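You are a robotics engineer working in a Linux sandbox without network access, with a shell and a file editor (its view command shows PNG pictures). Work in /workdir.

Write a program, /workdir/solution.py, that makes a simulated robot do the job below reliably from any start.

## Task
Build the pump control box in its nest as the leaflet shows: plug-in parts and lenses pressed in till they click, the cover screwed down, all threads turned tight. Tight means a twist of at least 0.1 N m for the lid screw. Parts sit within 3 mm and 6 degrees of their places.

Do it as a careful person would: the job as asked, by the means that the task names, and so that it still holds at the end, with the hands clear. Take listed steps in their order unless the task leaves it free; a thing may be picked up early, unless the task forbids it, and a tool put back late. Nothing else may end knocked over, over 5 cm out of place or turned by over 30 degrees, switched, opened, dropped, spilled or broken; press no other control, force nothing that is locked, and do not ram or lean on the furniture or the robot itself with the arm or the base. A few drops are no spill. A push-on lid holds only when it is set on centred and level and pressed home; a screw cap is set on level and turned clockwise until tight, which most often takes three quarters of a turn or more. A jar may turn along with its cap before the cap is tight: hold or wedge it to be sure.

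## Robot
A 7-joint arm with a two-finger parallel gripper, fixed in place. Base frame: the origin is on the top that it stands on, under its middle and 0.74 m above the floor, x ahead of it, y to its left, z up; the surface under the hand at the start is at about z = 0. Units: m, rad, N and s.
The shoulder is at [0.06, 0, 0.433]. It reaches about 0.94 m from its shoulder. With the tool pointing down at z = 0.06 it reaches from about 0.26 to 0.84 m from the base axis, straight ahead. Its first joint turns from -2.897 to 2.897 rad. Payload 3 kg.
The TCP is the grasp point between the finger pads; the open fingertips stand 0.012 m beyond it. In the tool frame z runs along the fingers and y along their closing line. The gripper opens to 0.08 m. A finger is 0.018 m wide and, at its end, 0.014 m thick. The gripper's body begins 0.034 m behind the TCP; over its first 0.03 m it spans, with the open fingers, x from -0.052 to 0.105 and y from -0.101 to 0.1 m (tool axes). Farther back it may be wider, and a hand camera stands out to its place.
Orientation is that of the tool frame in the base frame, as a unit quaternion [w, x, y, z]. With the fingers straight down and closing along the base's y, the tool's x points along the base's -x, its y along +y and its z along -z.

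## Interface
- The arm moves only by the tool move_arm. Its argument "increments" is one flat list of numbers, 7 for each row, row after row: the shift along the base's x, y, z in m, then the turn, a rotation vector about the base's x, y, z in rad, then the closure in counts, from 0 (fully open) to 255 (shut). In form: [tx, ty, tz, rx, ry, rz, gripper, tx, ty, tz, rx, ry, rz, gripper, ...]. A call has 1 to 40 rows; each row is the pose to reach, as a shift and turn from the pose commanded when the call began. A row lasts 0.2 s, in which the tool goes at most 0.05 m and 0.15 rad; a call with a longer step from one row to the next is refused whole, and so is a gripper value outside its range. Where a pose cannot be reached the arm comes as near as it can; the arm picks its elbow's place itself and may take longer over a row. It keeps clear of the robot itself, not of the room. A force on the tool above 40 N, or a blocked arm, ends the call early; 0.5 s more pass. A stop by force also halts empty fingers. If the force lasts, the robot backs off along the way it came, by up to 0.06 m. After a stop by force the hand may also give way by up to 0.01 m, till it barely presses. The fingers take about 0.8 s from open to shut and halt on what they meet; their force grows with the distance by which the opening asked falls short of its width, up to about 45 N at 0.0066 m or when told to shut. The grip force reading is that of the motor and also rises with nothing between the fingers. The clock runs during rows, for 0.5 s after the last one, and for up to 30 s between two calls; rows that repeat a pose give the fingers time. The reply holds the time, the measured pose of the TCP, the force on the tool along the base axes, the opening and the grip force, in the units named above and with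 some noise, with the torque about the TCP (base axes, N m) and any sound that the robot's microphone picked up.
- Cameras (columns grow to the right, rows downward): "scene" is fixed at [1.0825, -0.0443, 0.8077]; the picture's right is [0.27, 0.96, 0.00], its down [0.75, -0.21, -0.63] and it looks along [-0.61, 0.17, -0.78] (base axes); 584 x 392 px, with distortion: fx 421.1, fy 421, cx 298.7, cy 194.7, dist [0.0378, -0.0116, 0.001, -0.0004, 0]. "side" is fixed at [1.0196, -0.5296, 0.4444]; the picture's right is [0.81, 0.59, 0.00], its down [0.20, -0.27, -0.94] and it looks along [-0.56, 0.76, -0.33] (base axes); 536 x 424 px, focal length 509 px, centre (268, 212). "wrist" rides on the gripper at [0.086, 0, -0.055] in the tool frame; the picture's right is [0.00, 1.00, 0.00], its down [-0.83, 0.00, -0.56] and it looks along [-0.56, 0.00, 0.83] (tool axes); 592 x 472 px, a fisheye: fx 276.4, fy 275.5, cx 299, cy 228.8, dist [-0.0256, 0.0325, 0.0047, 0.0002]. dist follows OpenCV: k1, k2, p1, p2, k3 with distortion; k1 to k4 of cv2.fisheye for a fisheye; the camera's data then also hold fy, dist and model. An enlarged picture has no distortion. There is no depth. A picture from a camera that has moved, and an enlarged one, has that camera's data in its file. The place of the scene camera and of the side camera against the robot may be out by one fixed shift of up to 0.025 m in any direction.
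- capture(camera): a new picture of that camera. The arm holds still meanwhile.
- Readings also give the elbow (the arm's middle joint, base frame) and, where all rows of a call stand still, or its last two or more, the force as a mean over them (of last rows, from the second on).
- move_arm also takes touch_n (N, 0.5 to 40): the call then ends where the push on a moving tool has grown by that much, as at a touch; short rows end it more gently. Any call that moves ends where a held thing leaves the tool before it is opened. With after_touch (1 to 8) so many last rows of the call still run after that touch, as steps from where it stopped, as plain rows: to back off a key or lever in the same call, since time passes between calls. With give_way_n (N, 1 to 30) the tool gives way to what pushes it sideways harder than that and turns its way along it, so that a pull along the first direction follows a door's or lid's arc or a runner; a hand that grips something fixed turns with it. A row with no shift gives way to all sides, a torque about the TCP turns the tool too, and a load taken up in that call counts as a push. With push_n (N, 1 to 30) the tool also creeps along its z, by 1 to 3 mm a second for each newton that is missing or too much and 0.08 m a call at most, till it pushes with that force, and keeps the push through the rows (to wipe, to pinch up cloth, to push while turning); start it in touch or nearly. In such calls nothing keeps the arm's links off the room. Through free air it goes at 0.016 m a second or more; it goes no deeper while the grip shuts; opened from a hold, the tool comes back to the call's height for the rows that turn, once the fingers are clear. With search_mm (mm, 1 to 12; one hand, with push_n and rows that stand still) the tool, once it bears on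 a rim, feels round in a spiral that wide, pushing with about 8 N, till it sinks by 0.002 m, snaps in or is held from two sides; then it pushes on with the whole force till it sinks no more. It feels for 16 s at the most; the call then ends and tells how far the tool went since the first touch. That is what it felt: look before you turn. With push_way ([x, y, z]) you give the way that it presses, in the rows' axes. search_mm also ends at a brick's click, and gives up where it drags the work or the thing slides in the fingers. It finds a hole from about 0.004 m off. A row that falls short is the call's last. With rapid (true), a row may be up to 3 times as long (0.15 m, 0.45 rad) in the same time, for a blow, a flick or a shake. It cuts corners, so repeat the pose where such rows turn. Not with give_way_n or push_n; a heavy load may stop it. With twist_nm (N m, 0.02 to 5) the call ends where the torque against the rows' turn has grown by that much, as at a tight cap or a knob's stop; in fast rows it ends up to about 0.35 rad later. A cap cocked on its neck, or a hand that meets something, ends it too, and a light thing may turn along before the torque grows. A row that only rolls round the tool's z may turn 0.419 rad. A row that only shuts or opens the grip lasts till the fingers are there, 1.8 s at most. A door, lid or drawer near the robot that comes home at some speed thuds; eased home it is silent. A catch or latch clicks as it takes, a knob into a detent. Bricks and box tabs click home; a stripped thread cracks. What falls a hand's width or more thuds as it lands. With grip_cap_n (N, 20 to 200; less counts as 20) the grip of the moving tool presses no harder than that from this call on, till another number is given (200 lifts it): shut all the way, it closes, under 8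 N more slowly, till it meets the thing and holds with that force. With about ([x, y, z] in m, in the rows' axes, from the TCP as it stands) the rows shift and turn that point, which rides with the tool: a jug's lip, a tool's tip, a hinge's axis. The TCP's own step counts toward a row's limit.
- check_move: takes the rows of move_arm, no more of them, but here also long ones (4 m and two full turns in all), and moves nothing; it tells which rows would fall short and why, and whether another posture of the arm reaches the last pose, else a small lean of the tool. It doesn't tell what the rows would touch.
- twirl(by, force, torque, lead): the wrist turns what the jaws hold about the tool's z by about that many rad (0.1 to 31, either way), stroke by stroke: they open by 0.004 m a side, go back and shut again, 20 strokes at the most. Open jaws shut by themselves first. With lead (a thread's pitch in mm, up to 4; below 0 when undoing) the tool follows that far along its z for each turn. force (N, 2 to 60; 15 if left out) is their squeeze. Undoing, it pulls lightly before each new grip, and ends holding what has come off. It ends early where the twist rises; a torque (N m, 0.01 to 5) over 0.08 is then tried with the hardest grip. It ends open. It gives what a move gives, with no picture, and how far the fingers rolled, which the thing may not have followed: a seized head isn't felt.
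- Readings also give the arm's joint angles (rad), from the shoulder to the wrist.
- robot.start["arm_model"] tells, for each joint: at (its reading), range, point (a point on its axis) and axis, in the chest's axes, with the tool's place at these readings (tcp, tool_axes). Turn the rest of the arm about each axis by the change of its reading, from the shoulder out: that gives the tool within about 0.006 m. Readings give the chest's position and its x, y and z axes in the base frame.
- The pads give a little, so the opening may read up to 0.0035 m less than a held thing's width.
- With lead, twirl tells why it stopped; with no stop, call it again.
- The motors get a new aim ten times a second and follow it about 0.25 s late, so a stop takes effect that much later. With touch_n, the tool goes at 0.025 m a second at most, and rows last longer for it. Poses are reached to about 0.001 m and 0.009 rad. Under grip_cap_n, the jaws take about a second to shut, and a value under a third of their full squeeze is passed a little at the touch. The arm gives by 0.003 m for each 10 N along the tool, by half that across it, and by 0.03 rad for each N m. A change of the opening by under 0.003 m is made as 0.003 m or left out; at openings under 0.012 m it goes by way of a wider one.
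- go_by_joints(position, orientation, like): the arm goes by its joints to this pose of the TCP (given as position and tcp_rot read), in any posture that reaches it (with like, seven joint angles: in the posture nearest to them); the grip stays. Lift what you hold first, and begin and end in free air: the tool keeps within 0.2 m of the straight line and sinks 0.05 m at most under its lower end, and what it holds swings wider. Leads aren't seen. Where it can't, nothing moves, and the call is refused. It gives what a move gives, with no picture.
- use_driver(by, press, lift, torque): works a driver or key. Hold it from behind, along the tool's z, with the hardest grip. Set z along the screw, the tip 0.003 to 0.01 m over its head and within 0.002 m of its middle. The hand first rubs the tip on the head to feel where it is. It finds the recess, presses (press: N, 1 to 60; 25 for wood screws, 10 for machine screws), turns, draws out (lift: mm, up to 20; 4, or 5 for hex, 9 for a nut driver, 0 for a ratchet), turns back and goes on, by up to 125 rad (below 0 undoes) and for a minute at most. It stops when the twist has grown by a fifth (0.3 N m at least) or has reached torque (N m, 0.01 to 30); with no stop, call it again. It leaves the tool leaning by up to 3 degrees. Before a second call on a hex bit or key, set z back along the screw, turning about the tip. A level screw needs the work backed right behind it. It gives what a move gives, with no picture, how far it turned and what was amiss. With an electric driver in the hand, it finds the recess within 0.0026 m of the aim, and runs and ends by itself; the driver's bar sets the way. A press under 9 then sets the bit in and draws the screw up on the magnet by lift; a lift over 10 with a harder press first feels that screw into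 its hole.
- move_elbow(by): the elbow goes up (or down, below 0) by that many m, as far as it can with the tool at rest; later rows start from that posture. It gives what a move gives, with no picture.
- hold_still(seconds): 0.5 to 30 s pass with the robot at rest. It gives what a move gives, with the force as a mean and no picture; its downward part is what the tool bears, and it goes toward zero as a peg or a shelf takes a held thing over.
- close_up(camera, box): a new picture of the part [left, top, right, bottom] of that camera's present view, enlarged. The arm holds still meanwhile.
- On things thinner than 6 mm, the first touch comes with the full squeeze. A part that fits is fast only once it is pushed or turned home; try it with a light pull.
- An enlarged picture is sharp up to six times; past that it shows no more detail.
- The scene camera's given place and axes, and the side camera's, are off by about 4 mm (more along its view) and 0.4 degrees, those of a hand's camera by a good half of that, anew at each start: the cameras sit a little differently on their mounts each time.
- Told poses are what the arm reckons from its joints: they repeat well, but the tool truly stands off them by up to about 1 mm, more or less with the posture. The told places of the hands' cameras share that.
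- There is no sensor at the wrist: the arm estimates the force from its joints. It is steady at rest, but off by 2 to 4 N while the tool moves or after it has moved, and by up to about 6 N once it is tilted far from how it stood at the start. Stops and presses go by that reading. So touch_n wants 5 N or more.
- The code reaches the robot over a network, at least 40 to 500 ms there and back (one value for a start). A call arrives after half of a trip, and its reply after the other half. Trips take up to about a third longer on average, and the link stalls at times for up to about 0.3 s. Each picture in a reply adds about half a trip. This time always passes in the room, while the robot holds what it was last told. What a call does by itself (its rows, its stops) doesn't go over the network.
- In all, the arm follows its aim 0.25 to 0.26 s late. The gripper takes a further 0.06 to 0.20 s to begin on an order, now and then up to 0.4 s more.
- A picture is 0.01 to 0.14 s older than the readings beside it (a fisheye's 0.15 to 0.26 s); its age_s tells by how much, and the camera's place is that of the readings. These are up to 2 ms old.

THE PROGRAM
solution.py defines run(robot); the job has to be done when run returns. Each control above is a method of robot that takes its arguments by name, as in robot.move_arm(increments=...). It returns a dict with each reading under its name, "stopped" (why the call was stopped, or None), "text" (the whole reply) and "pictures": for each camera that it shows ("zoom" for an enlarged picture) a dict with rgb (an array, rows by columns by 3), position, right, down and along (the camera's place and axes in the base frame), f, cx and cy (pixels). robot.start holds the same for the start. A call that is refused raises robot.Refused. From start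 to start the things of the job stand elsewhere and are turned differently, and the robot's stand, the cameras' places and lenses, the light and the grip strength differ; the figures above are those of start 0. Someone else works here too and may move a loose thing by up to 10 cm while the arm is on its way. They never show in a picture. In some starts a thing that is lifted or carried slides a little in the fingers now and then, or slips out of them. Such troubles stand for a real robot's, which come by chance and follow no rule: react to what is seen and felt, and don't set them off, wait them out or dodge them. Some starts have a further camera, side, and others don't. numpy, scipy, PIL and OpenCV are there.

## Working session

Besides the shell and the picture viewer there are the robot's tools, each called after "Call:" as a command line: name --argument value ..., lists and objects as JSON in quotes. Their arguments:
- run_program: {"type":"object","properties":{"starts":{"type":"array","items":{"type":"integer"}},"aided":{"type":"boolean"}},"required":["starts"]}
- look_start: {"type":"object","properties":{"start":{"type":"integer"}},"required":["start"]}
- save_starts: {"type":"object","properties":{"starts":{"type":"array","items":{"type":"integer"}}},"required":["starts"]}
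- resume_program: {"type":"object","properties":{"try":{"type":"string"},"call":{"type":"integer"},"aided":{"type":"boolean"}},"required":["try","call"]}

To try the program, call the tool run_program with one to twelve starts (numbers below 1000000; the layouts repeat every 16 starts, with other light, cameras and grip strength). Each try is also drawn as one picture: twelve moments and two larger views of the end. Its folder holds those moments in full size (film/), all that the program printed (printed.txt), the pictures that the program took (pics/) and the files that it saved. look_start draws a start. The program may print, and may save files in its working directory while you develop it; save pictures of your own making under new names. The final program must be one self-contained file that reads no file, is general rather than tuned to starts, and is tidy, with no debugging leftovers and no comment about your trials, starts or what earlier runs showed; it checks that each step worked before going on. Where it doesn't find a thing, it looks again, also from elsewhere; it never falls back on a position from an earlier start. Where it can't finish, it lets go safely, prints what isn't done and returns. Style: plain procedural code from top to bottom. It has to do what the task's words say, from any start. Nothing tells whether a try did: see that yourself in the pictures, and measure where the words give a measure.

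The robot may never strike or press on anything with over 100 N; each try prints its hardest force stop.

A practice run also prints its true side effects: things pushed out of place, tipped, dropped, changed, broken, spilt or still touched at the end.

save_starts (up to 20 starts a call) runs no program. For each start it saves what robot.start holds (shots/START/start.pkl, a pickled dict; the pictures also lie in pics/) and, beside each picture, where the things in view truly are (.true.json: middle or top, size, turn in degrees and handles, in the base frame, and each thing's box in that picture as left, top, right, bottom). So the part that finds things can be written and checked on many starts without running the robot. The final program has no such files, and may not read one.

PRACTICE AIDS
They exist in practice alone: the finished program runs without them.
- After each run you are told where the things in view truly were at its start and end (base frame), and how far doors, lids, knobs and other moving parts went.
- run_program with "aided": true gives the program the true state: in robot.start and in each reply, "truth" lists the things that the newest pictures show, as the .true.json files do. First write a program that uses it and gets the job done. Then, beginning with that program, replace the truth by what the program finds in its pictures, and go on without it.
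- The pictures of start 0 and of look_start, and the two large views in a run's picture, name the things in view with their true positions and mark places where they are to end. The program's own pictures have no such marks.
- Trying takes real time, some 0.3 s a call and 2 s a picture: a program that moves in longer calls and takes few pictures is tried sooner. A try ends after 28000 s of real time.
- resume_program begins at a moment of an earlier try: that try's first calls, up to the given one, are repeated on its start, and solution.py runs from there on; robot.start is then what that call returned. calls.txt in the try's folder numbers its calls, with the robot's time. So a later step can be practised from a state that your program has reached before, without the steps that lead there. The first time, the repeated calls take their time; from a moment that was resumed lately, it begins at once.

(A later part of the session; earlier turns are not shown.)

View /workdir/pics/m.png

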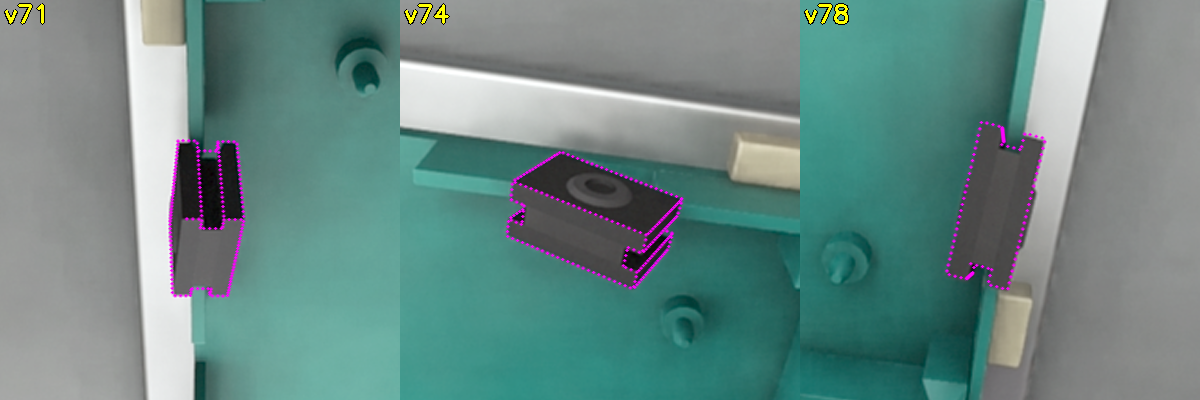

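```bash
cd /workdir; wc -l src/*.py; cat src/a_core.py src/b_shapes.py
```

```text
  100 src/a_core.py
  177 src/b_shapes.py
  144 src/c_arm.py
   53 src/d_cam.py
  232 src/e_fit.py
  169 src/f_world.py
  238 src/g_plan.py
  443 src/h_job.py
 1556 total
"""Builds the pump control box in its nest, in the order of the leaflet.

Lengths are in mm, angles in rad, and a pose is a 4 x 4 matrix in the robot's base frame.
A thing's own frame lies in the middle of its underside, x along its long side.
"""
import contextlib
import itertools
import re
from types import SimpleNamespace

import cv2
import numpy as np
from numpy.linalg import inv, norm
from scipy.spatial.transform import Rotation

cell = SimpleNamespace()    # all that is known about the robot and the bench


# ---------------------------------------------------------------- poses

X, Y, Z = np.eye(3)
DOWN = np.diag([-1.0, 1.0, -1.0])


def rot(vector):
    return cv2.Rodrigues(np.asarray(vector, float))[0]


def rotvec(R):
    return Rotation.from_matrix(R).as_rotvec()


def frame(place, R=np.eye(3)):
    T = np.eye(4)
    T[:3, :3], T[:3, 3] = R, place
    return T


def at(x, y, z=0.0, yaw=0.0):
    return frame((x, y, z), rot(yaw * Z))


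def shifted(T, shift):
    return frame(T[:3, 3] + shift, T[:3, :3])


def apply(T, points):
    return np.asarray(points, float) @ T[:3, :3].T + T[:3, 3]


def unit(v):
    return v / (norm(v, axis=-1, keepdims=True) + 1e-12)


def wrap(angle):
    return (angle + np.pi) % (2 * np.pi) - np.pi


def heading(v):
    return np.arctan2(v[1], v[0])


def toward(angle):
    return np.array([np.cos(angle), np.sin(angle), 0.0])


def angle_between(a, b):
    return np.arctan2(norm(np.cross(a, b)), a @ b)


def swing(a, b):
    """The shortest turn from direction a to direction b, as a rotation vector."""
    return unit(np.cross(a, b)) * angle_between(a, b)


def hand(place, yaw, pitch=0.0):
    """A tool pose whose camera looks toward yaw; a positive pitch raises the camera."""
    return frame(place, rot(yaw * Z) @ rot(pitch * Y) @ DOWN)


def bearing(place):
    return heading(place - cell.shoulder)


def wrist_roll(T):
    """The tool's turn against the arm's plane, in the range of the last joint, and its lean."""
    lean = swing(-Z, T[:3, 2])
    yaw = heading(-(rot(-lean) @ T[:3, 0]))
    return wrap(yaw - bearing(T[:3, 3]) - 0.78) + 0.78, lean


def glide(A, B, step, turn_step=0.13):
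    """Evenly spaced tool poses from A (left out) to B."""
    (roll_a, lean_a), (roll_b, lean_b) = wrist_roll(A), wrist_roll(B)
    a, b = A[:3, 3], B[:3, 3]
    turn = roll_b - roll_a + wrap(bearing(b) - bearing(a))
    n = int(np.ceil(max(norm(b - a) / step, np.hypot(turn, norm(lean_b - lean_a)) / turn_step, 1)))
    return [frame(a + t * (b - a), rot(lean_a + t * (lean_b - lean_a))
                  @ rot((bearing(a) + roll_a + t * turn) * Z) @ DOWN)
            for t in np.arange(1, n + 1) / n]


# ---------------------------------------------------------------- shapes

def block(x, y, low, high, length, width, corner=0.0, edge=0.0):
    """An upright block: its middle, its half sizes, the radius of its corners and of its edges."""
    return [x, y, (low + high) / 2, length / 2, width / 2, (high - low) / 2, max(corner, edge), edge]


def drum(x, y, low, high, diameter, edge=0.0):
    return block(x, y, low, high, diameter, diameter, diameter / 2, edge)


def girdle(half_x, half_y, corner, spacing):
    """Points round a rounded rectangle, and the outward direction at each."""
    a, b = half_x - corner, half_y - corner
    ends = np.cumsum([0, 2 * b, np.pi / 2 * corner, 2 * a, np.pi / 2 * corner])
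    count = max(4, int(ends[-1] / spacing))
    along = (np.arange(count) + 0.5) / count * ends[-1]
    turn = np.interp(along, ends, np.array([0, 0, 1, 1, 2]) * np.pi / 2)
    out = np.c_[np.cos(turn), np.sin(turn), 0 * turn]
    points = corner * out + np.c_[np.interp(along, ends, [a, a, a, -a, -a]),
                                  np.interp(along, ends, [-b, b, b, b, b]), 0 * turn]
    return np.r_[points, -points], np.r_[out, -out]


def edges_of(solid, owner, spacing):
    """Rows of: point on the core, normals of the two faces that meet there, direction, radius, owner."""
    middle, (hx, hy, hz), corner, edge = np.array(solid[:3]), solid[3:6], solid[6], solid[7]
    points, outs = girdle(hx - edge, hy - edge, corner - edge, min(spacing, (hx + hy) / 3))
    if hz == 0:
        return [[*(middle + p), *Z, *-Z, *np.cross(Z, out), 0, -1] for p, out in zip(points, outs)]
    rows = [[*(middle + p + up * (hz - edge) * Z), *(up * Z), *out, *np.cross(Z, out), edge, owner]
            for up in (-1, 1) for p, out in zip(points, outs)]
    heights = np.arange(edge - hz + min(spacing / 2, hz - edge), hz - edge, spacing)
    return rows + [[*(middle + [i * (hx - corner), j * (hy - corner), z]), *(i * X), *(j * Y), *Z, corner, owner]
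                   for i in (-1, 1) for j in (-1, 1) for z in heights]


def skin_of(solids, spacing):
    """Points on the sides and the underside of solids."""
    points = []
    for solid in solids:
        ring = girdle(solid[3], solid[4], solid[6], spacing)[0]
        heights = np.linspace(-solid[5], solid[5], 2 + int(2 * solid[5] / spacing))
        points += [ring + solid[:3] + z * Z for z in heights] + [ring / 2 + solid[:3] - solid[5] * Z]
    return np.vstack(points)


def shape(solids, colour, marks=(), extras=(), signs=(), repeat=2 * np.pi, rolls=(), **handling):
    """Solids and flat marks are matched in pictures, extras only take up room, signs are coloured spots.

    repeat is the turn after which it looks the same; rolls are the turns that lay it down;
    patch is the least area of its colour, which may have gaps of some width.
    handling: the solid to take it by, how far the fingers may overlap that and how hard they
    may squeeze, the depth of its seat, how far the hand may lean there, the push that it takes, and whether it clicks.
    """
    solids = np.array(solids, float)
    low, high = (solids[:, :3] - solids[:, 3:6]).min(0), (solids[:, :3] + solids[:, 3:6]).max(0)
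    radius, middle = norm(high - low) / 2, (low + high) / 2
    edges = [row for owner, solid in enumerate([*solids, *marks]) for row in edges_of(solid, owner, radius / 16)]
    skin = skin_of(solids, radius / 10)
    rests = [frame(-(R @ middle) * [1, 1, 0] - (skin @ R[2]).min() * Z, R)
             for R in map(rot, np.radians([(0, 0, 0), *rolls]))]
    return SimpleNamespace(solids=np.array([*solids, *extras], float), matched=len(solids), edges=np.array(edges),
                           skin=skin, size=high - low, middle=middle, radius=radius, colour=colour,
                           signs=signs or [(colour, middle + 0.7 * (skin[::7] - middle))], repeat=repeat, rests=rests,
                           **{"patch": 0.15 * radius ** 2, "gaps": 0.3 * radius, "handle": 0, "clicks": False,
                              "squeeze": 200, "lean": 0.02, "push": 14, **handling})


def plug(length, width, height, colour):
    return shape([block(0, 0, 8, height, length, width, edge=1.0), block(0, 0, 0, 8, length - 3, width - 3)], colour,
                 repeat=np.pi, rolls=[(90, 0, 0), (0, 90, 0), (180, 0, 0)], overlaps=(14, 10, 7, 5), entry=9, lean=0.62,
                 push=32, clicks=True)


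def lens(colour):
    return shape([drum(0, 0, 4.6, 17, 17, edge=3.5), drum(0, 0, 6.2, 9, 16), drum(0, 0, 15, 18.2, 13.6),
                  drum(0, 0, 1.5, 6.2, 10.8), drum(0, 0, 0, 20, 1)], colour,
                 repeat=0, rolls=[(90, 0, 0), (180, 0, 0)], overlaps=(9.2,), entry=6, push=32, clicks=True)


def streak(x0, x1, y, z):
    return np.linspace((x0, y, z), (x1, y, z), 9)


SHAPES = {
    "mains plug": plug(26, 12, 25, "orange"),
    "motor plug": plug(33, 12, 25, "green"),
    "sensor plug": plug(19, 12, 25, "grey"),
    "fuse": plug(28, 10, 24, "red"),
    "module": plug(35, 8, 32, "yellow"),
    "relay": plug(29, 17, 36, "blue"),
    "capacitor": shape([drum(0, 0, 8, 43, 28, edge=1.0), drum(0, 0, 0, 8, 23)], "grey",
                       repeat=0, rolls=[(90, 0, 0), (180, 0, 0)], overlaps=(14, 10, 7), entry=9, push=32, clicks=True),
    "grommet": shape([block(0, 0, 0, 18, 20.5, 10.9), *(block(0, y, 0, 18, 26, 3.55) for y in (-3.73, 3.73))], "black",
                     repeat=np.pi, rolls=[(90, 0, 0), (0, 90, 0)], overlaps=(12, 8, 5), squeeze=20, entry=18, lean=0.36),
    "green lens": lens("green"),
    "red lens": lens("red"),
    "screw": shape([drum(0, 0, 20, 24, 10.8, edge=0.8), drum(0, 0, 0, 20, 6)], "grey",
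                   repeat=0, rolls=[(83, 0, 0), (180, 0, 0)], overlaps=(3.6,), entry=16, push=6, lean=1.1),
}

THREAD = 4      # how far a screw goes down on its thread

SOCKETS = [("relay", 46, 34), ("capacitor", -46, 32), ("module", 0, 36), ("fuse", -46, -4), ("fuse", 46, -4),
           ("sensor plug", 46, -40), ("motor plug", 0, -40), ("mains plug", -46, -40)]

SHAPES["board"] = shape(
    [block(0, 0, 0, 2, 150, 114, corner=3), block(0, -4, 2, 28, 28, 20),
     *(block(x, y, 2, 11, *(SHAPES[kind].size[:2] + 2.6), corner=15.3 * (kind == "capacitor")) for kind, x, y in SOCKETS)],
    "green", marks=[drum(x, y, 2, 2, 6) for x in (-68, 68) for y in (-50, 50)],
    signs=[("green", np.r_[streak(-60, 60, 53, 2), streak(-60, 60, -53, 2), streak(-70, 70, 14, 2)]),
           ("yellow", np.r_[streak(-16, 16, 31.7, 10), streak(-16, 16, 40.3, 10)])],
    handle=1, overlaps=(14, 10), entry=8, lean=0.36)

SHAPES["cover"] = shape(
    [block(0, 0, 0, 42, 200, 152, corner=5, edge=2), block(0, 0, 42, 58, 82, 37, edge=2)], "teal",
    marks=[*(drum(x, 0, 42, 42, 6.4) for x in (-86, 86)), *(drum(x, -48, 42, 42, 12) for x in (-26, 26)),
           block(0, 50, 42, 42, 36.6, 14)],
    signs=[("teal", np.r_[streak(-80, 80, 30, 42), streak(-80, 80, -30, 42)]),
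           ("teal", np.r_[streak(-16, 16, -45, 42), streak(-16, 16, -55, 42)]),
           ("lemon", np.r_[streak(-16, 16, 45, 42), streak(-16, 16, 55, 42)])],
    patch=8000, gaps=6, handle=1, overlaps=(13, 10), entry=14, lean=0.36)

SHAPES["base"] = shape(
    [block(0, 0, 10, 14, 200, 152, corner=5), block(0, 74.5, 14, 32, 192, 3),
     *(block(x, 0, 14, 32, 3, 144) for x in (-98.5, 98.5)),
     *(block(x, -74.5, 14, 32, length, 3) for x, length in ((-76.25, 39.5), (-23, 25), (23, 25), (76.25, 39.5))),
     *(drum(x, 0, 14, 70.7, 12) for x in (-86, 86))], "teal",
    marks=[*(drum(x, 0, 70.7, 70.7, 5.2) for x in (-86, 86)),
           *(drum(x, y, 20, 20, 9.8) for x in (-68, 68) for y in (-42, 58))],
    extras=[block(0, 4, 0, 10, 241, 184), *(block(x, y, 14, 40, 12, 12) for x in (-91, 91) for y in (-67, 67)),
            *(drum(x, y, 10, 16, 13) for x in (-112, 112) for y in (-60, 87)), block(0, 80.5, 10, 18, 160, 8),
            *(block(side * 104.5, 11, 10, 18, 8, 102) for side in (-1, 1)),
            *(block(side * 82, -80.5, 10, 18, 21, 8) for side in (-1, 1))],
    patch=22000, gaps=6)

SHAPES["strip"] = shape([block(67.5, 0, 0, 8, 167, 32, corner=4), block(112.5, 0, 8, 14, 74, 24, corner=3)], "white",
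                        signs=[("green", streak(-3, 3, 0, 18)), ("red", streak(42, 48, 0, 18))], patch=100)
SHAPES["driver"] = shape([block(0, 0, 0, 65, 70, 106)], "black", repeat=np.pi,
                         extras=[drum(0, 0, 65, 125, 36), block(0, 0, 110, 250, 56, 56, corner=12)],
                         signs=[("black", streak(-30, 30, 0, 30)),
                                *(("orange", np.r_[streak(-15, 15, -10, z), streak(-15, 15, 10, z)]) for z in (200, 140))])
SHAPES["leaflet"] = shape([block(0, 0, -1, 0, 422, 303)], "white",
                          signs=[("teal", np.r_[streak(-185, -20, 75, 0), streak(130, 175, -22, 0)]),
                                 ("teal", np.r_[streak(-180, 190, -92, 0), streak(-160, 190, -125, 0)]),
                                 ("grey", np.vstack([streak(-200, 200, y, 0) for y in (-147, -60, 31, 135)]))])
SHAPES["base"].rests = SHAPES["strip"].rests = [np.eye(4)]
SHAPES["leaflet"].rests = [frame(135 * Z, rot(np.radians(60) * X))]

STAND = np.array([block(-62, 40, 65, 100, 418, 350), block(20, 0, 100, 245, 230, 190, corner=90),
                  drum(60, 0, 100, 520, 120), drum(-200, 150, 0, 900, 120)])


def hand_solids(opening):
    """What of the hand hides things from its camera, in the tool frame."""
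    return np.array([block(0, 0, -110, -31, 30, 204),
                     *(block(0, side * (opening / 2 + 7), -7, 12.5, 19, 14) for side in (-1, 1)),
                     *(block(0, side * (opening / 2 + 16), -35, -7, 24, 30) for side in (-1, 1))])


def depth_in(solids, points):
    """The distance of points from the nearest solid, below zero inside it."""
    q = np.abs(points[:, None] - solids[:, :3]) - solids[:, 3:6]
    flat = q[..., :2] + solids[:, 6:7]
    side = norm(np.maximum(flat, 0), axis=-1) + np.minimum(flat.max(-1), 0) - solids[:, 6]
    return (np.hypot(np.maximum(side, 0), np.maximum(q[..., 2], 0)) + np.minimum(np.maximum(side, q[..., 2]), 0)).min(1)


def blocked(solids, points, eye):
    """For each point and each solid, whether the solid lies between the point and the eye."""
    half = solids[:, 3:6] + 0.03 - 0.12 * solids[:, 6:7] * [1, 1, 0]
    ray = (eye - points + 1e-9)[:, None]
    middle, spread = (solids[:, :3] - points[:, None]) / ray, half / np.abs(ray)
    return np.maximum((middle - spread).max(-1), 0) < np.minimum((middle + spread).min(-1), 1)
```

```bash
cd /workdir; cat src/c_arm.py src/d_cam.py
```

```text
# ---------------------------------------------------------------- the arm

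STIFFNESS = 3.2     # of the arm, downward, in N for each mm


class Setback(Exception):
    """A step has not worked out."""


class Impasse(Exception):
    """The job cannot go on."""


def note(reply):
    """Keeps the readings of a reply."""
    if "position" in reply:
        w, x, y, z = reply["tcp_rot"]
        cell.tool = frame(1000 * np.array(reply["position"]), Rotation.from_quat([x, y, z, w]).as_matrix())
        cell.gap = 1000 * reply["finger_gap"]
        cell.force = np.array(reply["contact_force"])
        cell.elbow, cell.joints = 1000 * np.array(reply["elbow"]), reply["joint angles"]
    cell.heard += str(reply.get("heard", ""))
    return reply


def rows_for(poses):
    closure = float(np.clip(255 * (1 - cell.opening / 80), 0, 255))
    return [float(v) for T in poses for v in
            (*(T[:3, 3] - cell.aim[:3, 3]) / 1000, *rotvec(T[:3, :3] @ cell.aim[:3, :3].T), closure)]


def send(poses, **options):
    """Runs the tool through the poses, 0.2 s each; gives the reason of a stop, or None."""
    for first in range(0, len(poses), 22):
        part = poses[first:first + 22]
        moved = norm(part[-1][:3, 3] - cell.aim[:3, 3])
        reply = note(cell.robot.move_arm(increments=rows_for(part), **options))
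        cell.aim = part[-1]
        miss = cell.tool[:3, 3] - cell.aim[:3, 3]
        twist = rotvec(cell.tool[:3, :3] @ cell.aim[:3, :3].T)
        if reply["stopped"] or "push_n" in options:
            cell.aim = cell.tool if norm(twist) > 0.015 else shifted(cell.aim, miss)
            return reply["stopped"]
        if moved > 1.5:
            share = 1.0 if norm(miss) > 2 or norm(twist) > 0.03 else 0.4
            turn = rot(share * twist) if moved > 20 else np.eye(3)
            cell.aim = frame(cell.aim[:3, 3] + share * miss, turn @ cell.aim[:3, :3])
    return None


def move(*goals, step=30.0, **options):
    """Moves in straight lines through the goals, step mm in each row, and rests a moment at each."""
    poses, last = [], cell.aim
    for goal in goals:
        poses += glide(last, goal, step) + [goal]
        last = goal
    stop = send(poses, **options)
    if stop:
        raise Setback(stop)


def roll(angle):
    """Turns the upright tool clockwise about itself."""
    for _ in range(2):
        stop = send([frame(cell.aim[:3, 3], rot(-turn * Z) @ cell.aim[:3, :3]) for turn in np.linspace(0, angle / 2, 7)[1:]])
        if stop:
            raise Setback(stop)


def apart(A, B):
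    """How far two tool poses differ, a radian counting as 50 mm."""
    return norm(A[:3, 3] - B[:3, 3]) + 50 * norm(rotvec(A[:3, :3] @ B[:3, :3].T))


def backed(tool, distance):
    return tool @ at(0, 0, -distance)


def settle(goal):
    """Brings the tool exactly over a goal. Small moves up and down shake off the joints' friction."""
    move(goal, step=8)
    for attempt in range(6):
        if norm((cell.tool - goal)[:2, 3]) < 0.35:
            break
        move(shifted(goal, 2 * (1 - attempt % 2) * Z))


def press(force, rounds=7, **options):
    """Creeps down with that force till the tool sinks no more."""
    for _ in range(rounds):
        height = cell.tool[2, 3]
        stop = send([cell.aim] * 9, push_n=force, push_way=[0, 0, -1], **options)
        if stop or height - cell.tool[2, 3] < 1.5:
            break


def clicked():
    return "snap" in cell.heard


def bear(force, floor=0.0):
    """Raises or eases the push on what is under the tool to that force, but goes no lower than floor.

    It goes in small steps, so that nothing is struck when a part gives way, and it slants
    toward the robot, since the loaded arm yields outward. After a click a light push is enough.
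    """
    way = -Z - 0.13 * toward(bearing(cell.tool[:3, 3]))
    for _ in range(12):
        step = min(((min(force, 15) if clicked() else force) - cell.force[2]) / STIFFNESS, 4)
        if abs(step) < 0.6 or (step > 0 and cell.tool[2, 3] < floor):
            break
        goal = shifted(cell.aim, step * way)
        if send(glide(cell.aim, goal, 1.0 if step > 0 else 3.0) + [goal]):
            break
    cell.aim = shifted(cell.aim, cell.tool[:3, 3] - cell.aim[:3, 3])


def set_fingers(opening, **options):
    cell.opening = opening
    send([cell.aim], **options)


def raise_elbow():
    """Brings the elbow back over the arm when it has drifted to one side."""
    side = toward(bearing(cell.tool[:3, 3] - 207 * cell.tool[:3, 2]) + np.pi / 2)
    if abs((cell.elbow - cell.shoulder) @ side) > 60 and abs(cell.joints[4]) < np.pi / 2:
        note(cell.robot.move_elbow(by=0.2))


def rise_to(height):
    send(glide(cell.aim, shifted(cell.aim, max(height - cell.aim[2, 3], 0) * Z), 20))


def turn_wrist_back():
    """Near the robot the wrist may turn over, and then reaches little. It is brought back high over the bench."""
    rise_to(150)
    way, turn = bearing(cell.tool[:3, 3]), np.clip(wrist_roll(cell.tool)[0], -1.5, 3)
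    goal = hand(cell.shoulder * [1, 1, 0] + 400 * toward(way) + 340 * Z, way + turn)
    note(cell.robot.go_by_joints(position=list(goal[:3, 3] / 1000),
                                 orientation=list(np.roll(Rotation.from_matrix(goal[:3, :3]).as_quat(), 1)),
                                 like=[way, -0.3, 0, 2.65, 0, 0.75, -turn]))
    cell.aim = cell.tool


# ---------------------------------------------------------------- the hand camera

def nudge(x):
    """A small displacement: three shifts in mm, three turns in degrees."""
    return frame(x[:3], rot(np.radians(x[3:6])))


def told_pose(picture):
    u, _, vt = np.linalg.svd(np.array([picture[axis] for axis in ("right", "down", "along")]).T)
    return frame(1000 * np.array(picture["position"]), u @ vt)


def view_of(picture):
    told = told_pose(picture)
    return SimpleNamespace(rgb=picture["rgb"], told=told, pose=told @ cell.eye, tool=cell.tool,
                           f=np.array([picture["f"], picture.get("fy", picture["f"])]),
                           centre=np.array([picture["cx"], picture["cy"]]),
                           fisheye=picture["dist"] if picture.get("model") == "fisheye" else None,
                           size=np.array(picture["rgb"].shape[1::-1]), gap=cell.gap, tints={},
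                           soft=cv2.GaussianBlur(np.sqrt(picture["rgb"].astype(np.float32)), (0, 0), 0.8))


def project(view, points, pose=None):
    pose = view.pose if pose is None else pose
    p = (np.asarray(points, float) - pose[:3, 3]) @ pose[:3, :3]
    if view.fisheye is None:
        return p[..., :2] / np.maximum(p[..., 2:], 1.0) * view.f + view.centre
    r = norm(p[..., :2], axis=-1, keepdims=True) + 1e-9
    t = np.arctan2(r, p[..., 2:])
    k = view.fisheye
    return p[..., :2] / r * t * (1 + k[0] * t ** 2 + k[1] * t ** 4 + k[2] * t ** 6 + k[3] * t ** 8) * view.f + view.centre


def steady():
    """Pictures are a little older than their readings, so the arm has to be at rest."""
    note(cell.robot.hold_still(seconds=0.5))


def capture():
    steady()
    return view_of(note(cell.robot.capture(camera="wrist"))["pictures"]["wrist"])


def enlarge(place, radius):
    """An enlarged picture of what lies within radius of a place."""
    steady()
    eye = cell.tool @ cell.mount @ cell.eye
    half = np.clip(cell.lens.f[0] * np.arctan(radius / norm(place - eye[:3, 3])), 36, 200)
    middle = np.clip(project(cell.lens, place, eye), half, cell.lens.size - half)
    box = [int(v) for v in (*(middle - half), *(middle + half))]
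    return view_of(note(cell.robot.close_up(camera="wrist", box=box))["pictures"]["zoom"])
```

```bash
cd /workdir; cat src/e_fit.py
```

```text
# ---------------------------------------------------------------- matching shapes to pictures

HUES = {"red": (3, 9), "orange": (23, 9), "yellow": (44, 11), "lemon": (62, 22), "green": (125, 22), "teal": (171, 12),
        "blue": (218, 22)}


def ramp(values, none, full):
    return np.clip((values - none) / (full - none), 0, 1)


def tint(view, colour):
    """How surely each pixel has a colour, from 0 to 1."""
    if colour not in view.tints:
        balanced = (cv2.GaussianBlur(view.rgb.astype(float), (0, 0), 0.7) / cell.grey).astype(np.float32)
        hue, saturation, value = cv2.split(cv2.cvtColor(balanced, cv2.COLOR_RGB2HSV))
        if colour in HUES:
            middle, spread = HUES[colour]
            off = np.abs((hue - middle + 180) % 360 - 180)
            sure = ramp(saturation, 0.2, 0.45) * ramp(off, spread + 5, spread) * ramp(value, 8, 16)
        elif colour == "black":
            usual = cv2.medianBlur(cv2.resize(view.rgb[..., 1], (64, 64), interpolation=cv2.INTER_AREA), 31)
            sure = ramp(value / (cv2.resize(usual, view.size) + 1.0), 0.7, 0.45) * ramp(saturation * value, 30, 20)
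        elif colour == "white":
            sure = ramp(value / np.percentile(value, 97), 0.5, 1.0) * ramp(saturation, 0.4, 0.25)
        else:
            sure = ramp(saturation, 0.4, 0.25)
        view.tints[colour] = sure.astype(np.float32)
    return view.tints[colour]


def in_sight(view, points, others):
    """Which points lie in the picture with nothing in front of them."""
    eye, spots = view.pose[:3, 3], project(view, points)
    seen = ((spots > 4) & (spots < view.size - 5)).all(1) & (unit(points - eye) @ view.pose[:3, 2] > 0.5)
    for solids, T in others:
        seen &= ~blocked(solids, apply(inv(T), points), apply(inv(T), eye)).any(1)
    return seen


def outline(view, form, pose, others=()):
    """The edges of a shape that a view can show, as points in the shape's frame and in the picture."""
    eye = apply(inv(pose), view.pose[:3, 3])
    core, first, second, along = (form.edges[:, k:k + 3] for k in (0, 3, 6, 9))
    radius, owner = form.edges[:, 12], form.edges[:, 13]
    ray = unit(eye - core)
    a, b = (first * ray).sum(1), (second * ray).sum(1)
    crease = (a > 0) & (b > 0)
    out = unit(np.where(crease[:, None], first + second, abs(b)[:, None] * first + abs(a)[:, None] * second))
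    points = core + radius[:, None] * out + 0.1 * ray * (owner < 0)[:, None]
    keep = np.flatnonzero((a * b < 0) | (crease & (radius < 2.5) & (np.minimum(a, b) > 0.1)))
    rest = owner[:, None] != np.arange(len(form.solids))
    keep = keep[~(blocked(form.solids, points[keep], eye) & rest[keep]).any(1)]
    beside = points[keep] + 0.5 * out[keep]
    backed = (blocked(form.solids, beside - 300 * ray[keep], eye) & rest[keep])[:, :form.matched].any(1)
    outer = ~backed & (owner[keep] >= 0) & ~crease[keep]
    spots, ahead, aside = project(view, apply(pose, [points[keep], points[keep] + along[keep], beside]))
    across = unit(ahead - spots)[:, ::-1] * [1, -1]
    scale = view.f[0] / norm(points[keep] - eye, axis=1)
    weight = np.where(crease[keep], 0.3, 1.0) * np.clip(norm(ahead - spots, axis=1) / scale, 0.1, 1)
    seen = in_sight(view, apply(pose, points[keep]), others)
    across *= np.where((across * (aside - spots)).sum(1, keepdims=True) < 0, -1, 1)
    return SimpleNamespace(points=points[keep][seen], spots=spots[seen], across=across[seen], scale=scale[seen],
                           outer=outer[seen], weight=weight[seen] / max(weight.sum(), 1))


def trace(view, form, pose, reach, others=()):
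    """Looks across each edge of a shape, reach mm to either side, for the edge in the picture."""
    edge = outline(view, form, pose, others)
    if len(edge.points) < 5:
        return None
    span = max(2.0, reach * np.median(edge.scale))
    steps = np.arange(-np.ceil(span) - 2.5, np.ceil(span) + 2.6, 0.5)
    line = edge.spots[:, None] + steps[:, None] * edge.across[:, None]
    grids = [(line + aside * edge.across[:, None, ::-1] * [1, -1]).astype(np.float32) for aside in range(-2, 3)]
    light, colour = (np.mean([cv2.remap(layer, grid, None, cv2.INTER_LINEAR, borderMode=cv2.BORDER_REPLICATE)
                              for grid in grids], 0) for layer in (view.soft, tint(view, form.colour)))
    slope, steps = norm(light[:, 5:-3] - light[:, 3:-5], axis=2), steps[5:-5]
    left, middle, right = slope[:, :-2], slope[:, 1:-1], slope[:, 2:]
    peaks = middle * ((middle >= left) & (middle > right))
    leaves = ramp(colour[:, :-10] - colour[:, 10:], 0.1, 0.6) * edge.outer[:, None]
    best = np.arange(len(line)), (np.sqrt(peaks) * (0.15 + leaves) * np.exp(-(steps / span) ** 2)).argmax(1)
    offset = steps[best[1]] + 0.25 * (left - right)[best] / np.minimum((left - 2 * middle + right)[best], -1e-3)
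    strength = ramp(peaks[best], 0.1, 0.3)
    close = np.exp(-(offset / np.maximum(1.0, (0.35 + form.radius / 200) * edge.scale)) ** 2)
    return SimpleNamespace(view=view, points=edge.points, spots=edge.spots + offset[:, None] * edge.across,
                           across=edge.across / edge.scale[:, None],
                           weight=edge.weight * strength * (1 + min(reach, 3) * leaves[best]),
                           shown=edge.weight.sum(), support=edge.weight @ (strength * close) / edge.weight.sum())


def signs_agree(view, form, pose, others):
    """How well the picture has a shape's colours where they belong, from 0 to 1."""
    agree = 1.0
    for colour, points in form.signs:
        points = apply(pose, points)
        u, v = np.round(project(view, points[in_sight(view, points, others)])).astype(int).T
        if len(u) > 2:
            agree *= ramp(tint(view, colour)[v, u].mean(), -0.1, 0.25)
    return agree


def fit(views, form, pose, slack, reaches, others=(), axes=np.eye(3), eye_slack=np.zeros(6)):
    """Moves a shape till its edges lie on those in the pictures.

    slack tells how far each of the six ways of a nudge is expected to go, along the given axes;
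    eye_slack does the same for the camera on its mount.
    """
    pivot = frame(apply(pose, form.middle), axes)
    slack, x = np.r_[slack, eye_slack], np.zeros(12)
    free = np.flatnonzero(slack)

    def moved(x):
        return pivot @ nudge(x[:6] * slack[:6]) @ inv(pivot) @ pose, cell.eye @ nudge(x[6:] * slack[6:])

    def misses(x):
        T, eye = moved(x)
        return np.concatenate([((project(t.view, apply(T, t.points), t.view.told @ eye) - t.spots) * t.across).sum(1)
                               for t in traces])

    for reach in reaches:
        for view in views:
            view.pose = view.told @ moved(x)[1]
        traces = [t for t in (trace(view, form, moved(x)[0], reach, others) for view in views) if t]
        if not traces:
            return SimpleNamespace(pose=pose, eye=cell.eye, support=0.0, shown=0.0)
        miss = misses(x)
        slopes = np.array([misses(x + 0.01 * np.eye(12)[k]) - miss for k in free]).T / 0.01
        trust, step = 1500 * np.concatenate([t.weight for t in traces]), np.zeros(len(free))
        for _ in range(6):
            weight = trust / (1 + ((miss + slopes @ step) / (0.35 * reach)) ** 2)
            step = -np.linalg.solve(slopes.T * weight @ slopes + np.eye(len(free)), slopes.T @ (weight * miss) + x[free])
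        x[free] += step
    pose, eye = moved(x)
    return SimpleNamespace(pose=pose, eye=eye, shown=np.mean([t.shown for t in traces]),
                           support=np.mean([t.support * signs_agree(t.view, form, pose, others) for t in traces]))


def ground(view, spots, height):
    """Where the rays through pixels meet a level plane."""
    flat = (np.asarray(spots, float) - view.centre) / view.f
    if view.fisheye is None:
        rays = np.concatenate([flat, np.ones_like(flat[..., :1])], -1)
    else:
        angles = np.linspace(0, 1.5, 300)
        bent = angles * (1 + sum(k * angles ** (2 * i + 2) for i, k in enumerate(view.fisheye)))
        angle = np.interp(norm(flat, axis=-1, keepdims=True), bent, angles)
        rays = np.concatenate([unit(flat) * np.sin(angle), np.cos(angle)], -1)
    rays = rays @ view.pose[:3, :3].T
    return view.pose[:3, 3] + rays * (height - view.pose[2, 3]) / np.minimum(rays[..., 2:], -0.05)


def edge_maps(view, corner, zoom, size):
    """For eight directions, how well an edge runs near each pixel of a rescaled cut-out."""
    soft = cv2.GaussianBlur(view.soft, (0, 0), 0.6 / zoom)
    cut = cv2.warpAffine(soft, np.c_[zoom * np.eye(2), -zoom * corner], (size, size), borderMode=cv2.BORDER_REPLICATE)
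    dx, dy = cv2.Sobel(cut, cv2.CV_32F, 1, 0) / 8, cv2.Sobel(cut, cv2.CV_32F, 0, 1) / 8
    full = np.sqrt((dx ** 2 + dy ** 2).sum(2)) + 1e-6
    maps = []
    for angle in np.arange(8) * np.pi / 8:
        part = norm(dx * np.cos(angle) + dy * np.sin(angle), axis=2)
        sharp = part - 0.8 * cv2.blur(part, (9, 9))
        edge = np.clip(sharp / 0.3, 0, 1) * (part / full) ** 6
        maps.append(cv2.GaussianBlur(cv2.dilate(edge.astype(np.float32), np.ones((3, 3))), (0, 0), 1.0))
    return np.array(maps)


def rater(view, form, middle, radius, grain, others):
    """A function that rates, to about grain mm, how well a view shows a shape at a pose plus each of some shifts."""
    zoom = norm(middle - view.pose[:3, 3]) / view.f[0] / grain
    size = 2 * (int(1.5 * radius / grain) + 80)
    corner = project(view, middle) - size / 2 / zoom
    maps = edge_maps(view, corner, zoom, size)

    def rate(pose, shifts):
        edge = outline(view, form, pose, others[-1:])
        some = slice(None, None, 1 + len(edge.points) // 90)
        spots = project(view, apply(pose, edge.points[some]) + shifts[:, None])
        cells = np.clip((spots - corner) * zoom + 0.5, 0, size - 1).astype(int)
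        way = np.round(heading(edge.across[some].T) * 8 / np.pi).astype(int) % 8
        score = maps[way, cells[..., 1], cells[..., 0]] @ edge.weight[some] * some.step
        for colour, points in form.signs:
            spots = project(view, apply(pose, points[::1 + len(points) // 40]) + shifts[:, None])
            cells = np.clip(spots + 0.5, 0, view.size - 1).astype(int)
            score += 0.4 * tint(view, colour)[cells[..., 1], cells[..., 0]].mean(1)
        return score

    return rate


def merit(result):
    return result.support * min(result.shown, 0.7)


def match(view, form, place, radius, rests, others):
    """The best pose of a shape that rests, in one of the given ways, within radius of a place."""
    grain = form.radius / 36
    rate = rater(view, form, place + apply(rests[0], form.middle)[2] * Z, radius, grain, others)
    steps = np.arange(-radius, radius + grain, 2 * grain)
    shifts = np.array([(x, y, 0) for x in steps for y in steps if np.hypot(x, y) < radius + 2 * grain])
    found = []
    for rest in rests:
        poses = [at(*place, yaw) @ rest
                 for yaw in np.arange(0, (form.repeat if abs(rest[2, 2]) > 0.9 else 2 * np.pi) + 0.01, np.radians(5))]
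        table = np.array([rate(pose, shifts) for pose in poses])
        scores = table.max(1)
        peaks = scores * (scores >= np.maximum(np.roll(scores, 1), np.roll(scores, -1)))
        found += [fit([view], form, shifted(poses[k], shifts[table[k].argmax()]), (9, 9, 0, 0, 0, 9),
                      grain * np.array([6, 4, 3, 2, 1, 1]), others) for k in np.argsort(-peaks)[:4]]
    return max(found, key=merit)


def attitudes(form, most_tilt):
    """Evenly spread rotations of a shape that tilt it by no more than most_tilt."""
    spacing = 0.33 if form.repeat else 0.2
    return [rot(tilt * toward(way)) @ rot(spin * Z) for tilt in np.arange(0, most_tilt, spacing * 0.95)
            for way in np.linspace(0, 2 * np.pi, 1 + int(2 * np.pi * np.sin(tilt) / spacing), endpoint=False)
            for spin in np.arange(0, form.repeat + 0.01 - spacing / 2 * bool(form.repeat), spacing)]


def match_in_space(views, form, middle, most_tilt, others):
    """The best poses of a shape, tilted anyhow, whose middle is near a place that several views show."""
    grain, reach = form.radius / 16, form.radius / 2
    rates = [rater(view, form, middle, reach, grain, others) for view in views]
    shifts = np.array([shift for shift in itertools.product(np.linspace(-reach, reach, 9), repeat=3) if norm(shift) < 1.1 * reach])
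    poses = [frame(middle - R @ form.middle, R) for R in attitudes(form, most_tilt)]
    table = np.array([sum(rate(pose, shifts) for rate in rates) for pose in poses])
    found = [fit(views, form, shifted(poses[k], shifts[table[k].argmax()]), (9,) * 6, grain * np.array([3, 2, 1.5, 1]), others)
             for k in np.argsort(-table.max(1))[:14]]
    return [fit(views, form, result.pose, (9,) * 6, grain * np.array([1.5, 1, 0.7, 0.5, 0.5]), others)
            for result in sorted(found, key=merit)[-5:]]
```

```bash
cd /workdir; cat src/f_world.py
```

```text
# ---------------------------------------------------------------- what lies where

KINDS = ["cover", "base", "leaflet", "board", "driver", "strip", "relay", "module", "motor plug", "mains plug",
         "fuse", "fuse", "grommet", "grommet", "grommet", "capacitor", "sensor plug",
         "green lens", "red lens", "screw", "screw"]
LATTICE = np.array(list(itertools.product(np.linspace(-1, 1, 5), repeat=3)))


def new_thing(number, kind):
    """sure: it was last seen at its pose; loose: it stands free; fallen: it may lie anyhow; done: it is built in;
    spoilt: the tool poses from which taking it went wrong."""
    return SimpleNamespace(number=number, kind=kind, form=SHAPES[kind], pose=None, seen_from=np.inf, sure=False,
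                           loose=kind not in ("base", "strip", "driver", "leaflet"), fallen=False, done=False,
                           spoilt=[])


def things(kind):
    return [thing for thing in cell.things if thing.kind == kind]


def is_small(thing):
    return thing.form.radius < 50


def middle_of(thing):
    return apply(thing.pose, thing.form.middle)


def obstacles(*skipped):
    """The solids and poses of all that stands about."""
    return [(STAND, np.eye(4))] + [(thing.form.solids, thing.pose) for thing in cell.things
                                   if thing.pose is not None and thing not in (cell.held, *skipped)]


def screens(view, thing):
    """All that may hide a thing in a view."""
    held = [(cell.held.form.solids, view.tool @ cell.grip)] if cell.held not in (None, thing) else []
    doubted = [other for other in cell.things if not other.sure]
    return obstacles(thing, *doubted) + held + [(hand_solids(view.gap), view.tool)]


def is_sharp(view, form, place):
    """Whether a shape at that place is within a view, and large enough there to be told."""
    ray = place - view.pose[:3, 3]
    return in_sight(view, place[None], ())[0] and form.radius * view.f[0] / norm(ray) > 26


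def on_bench(place):
    x, y, _ = apply(inv(cell.base.pose), place) if cell.base.sure else (0, 0, 0)
    return -640 < x < 560 and -290 < y < 380 and norm(place[:2]) < 1050


def note_pose(thing, pose, view):
    """Takes a measured pose over, unless a nearer look has told the same."""
    distance = norm(apply(pose, thing.form.middle) - view.pose[:3, 3])
    if not thing.sure or distance < 1.3 * thing.seen_from or norm(pose[:3, 3] - thing.pose[:3, 3]) > 5:
        thing.pose, thing.seen_from = pose, distance
    thing.sure = True


def recheck(view, thing):
    """Measures a thing anew. Gives whether it is still there, or None if the view can't tell."""
    if not is_sharp(view, thing.form, middle_of(thing)):
        return None
    others = screens(view, thing)
    result = fit([view], thing.form, thing.pose, (4, 4, 0, 0, 0, 4), (4, 3, 2, 1, 0.6, 0.6), others)
    if result.shown < 0.5:
        return None
    if result.support < 0.6 and is_small(thing):
        place = middle_of(thing) * [1, 1, 0]
        result = match(view, thing.form, place, 10, [shifted(thing.pose, -place)], others)
    if result.support < 0.5:
        return None if result.shown < 0.7 else False
    note_pose(thing, result.pose, view)
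    return True


def unexplained(view, thing):
    """The pixels that have a thing's colour and belong to nothing that is known."""
    mask = (tint(view, thing.form.signs[0][0]) > 0.5).astype(np.uint8)
    if thing.form.colour == "grey":
        mask &= cv2.morphologyEx(view.soft[..., 1], cv2.MORPH_GRADIENT, np.ones((3, 3))) > 0.6
    known = [(STAND, np.eye(4)), (hand_solids(view.gap), view.tool)]
    for other in cell.things:
        if other.sure:
            floor = thing.fallen and not is_small(other) and other.form.colour != thing.form.colour
            known.append((other.form.solids[int(floor):], view.tool @ cell.grip if other is cell.held else other.pose))
    for solids, T in known:
        for solid in solids:
            corners = apply(T, solid[:3] + (solid[3:6] + 2) * LATTICE)
            corners = corners[unit(corners - view.pose[:3, 3]) @ view.pose[:3, 2] > 0.15]
            if len(corners) > 2:
                cv2.fillConvexPoly(mask, cv2.convexHull(project(view, corners).astype(np.int32)), 0)
    return mask


def floor_under(view, spot, rise):
    """The place on the highest floor over which a pixel shows something, rise mm above it."""
    places = [ground(view, spot, rise) - rise * Z]
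    for host in cell.things:
        if host.sure and host.kind in ("base", "board", "cover", "strip") and host is not cell.held:
            floor = host.form.solids[0]
            place = ground(view, spot, host.pose[2, 3] + floor[2] + floor[5] + rise) - rise * Z
            if (np.abs(apply(inv(host.pose), place) - floor[:3]) < floor[3:6])[:2].all():
                places.append(place)
    return max(places, key=lambda place: place[2])


def rests_of(thing):
    """The ways in which a thing may rest. A screw does not stand on its tip."""
    return thing.form.rests[thing.kind == "screw":] if thing.fallen else thing.form.rests[:1]


def patches(view, thing):
    """The places where a view shows a patch of a thing's colour and size."""
    form = thing.form
    rise = np.mean([apply(rest, form.middle)[2] for rest in rests_of(thing)])
    scale = view.f[0] / (1.2 * (view.pose[2, 3] - rise))
    if form.radius * scale < 20:
        return []
    bridge = np.ones((int(form.gaps / 2 * scale) * 2 + 1,) * 2)
    _, _, sizes, spots = cv2.connectedComponentsWithStats(cv2.morphologyEx(unexplained(view, thing), cv2.MORPH_CLOSE, bridge))
    places = []
    for area, spot in zip(sizes[1:, cv2.CC_STAT_AREA], spots[1:]):
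        place = floor_under(view, spot, rise) if thing.fallen else ground(view, spot, rise) - rise * Z
        area = area * (norm(place + rise * Z - view.pose[:3, 3]) / view.f[0]) ** 2
        if form.patch < area < 12 * form.radius ** 2 and on_bench(place) and is_sharp(view, form, place + rise * Z):
            places.append(place)
    return places


def collides(thing, pose):
    """Whether a thing at that pose would be inside something that is known to be there."""
    points = apply(pose, thing.form.skin)
    return any((depth_in(other.form.solids, apply(inv(other.pose), points)) < -2).mean() > 0.04
               for other in cell.things if other.sure and other not in (thing, cell.held))


def seek(view, thing):
    """Looks for a thing among the patches of a view that nothing else explains."""
    form, others, found = thing.form, screens(view, thing), []
    for place in patches(view, thing):
        result = match(view, form, place, 6 + form.radius * (0.8 if thing.fallen else 0.5), rests_of(thing), others)
        signed = in_sight(view, apply(result.pose, form.signs[-1][1]), others).mean() > 0.5
        clear = not (is_small(thing) and collides(thing, result.pose))
        if signed and clear and result.shown > 0.5 and result.support > (0.68 if thing.sure else 0.58):
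            found.append(result)
    if found:
        thing.sure = False
        note_pose(thing, max(found, key=lambda result: result.support).pose, view)
        if thing.kind == "strip":
            for part, x in zip(things("green lens") + things("red lens") + things("screw"), (0, 45, 90, 135)):
                part.pose, part.sure, part.loose = thing.pose @ at(x, 0, 4), True, False


def scan(view):
    """Checks the loose things that a view shows, and looks in it for those that are missing or have moved."""
    open_cases = []
    for thing in cell.things:
        if thing is not cell.held and (thing.loose or not thing.sure):
            there = recheck(view, thing) if thing.sure else False
            thing.sure = there is not False
            if there is False or (there is None and is_small(thing)):
                open_cases.append(thing)
    for thing in sorted(open_cases, key=lambda thing: thing.sure):
        if thing.fallen or thing.kind not in ("green lens", "red lens", "screw"):
            seek(view, thing)
```

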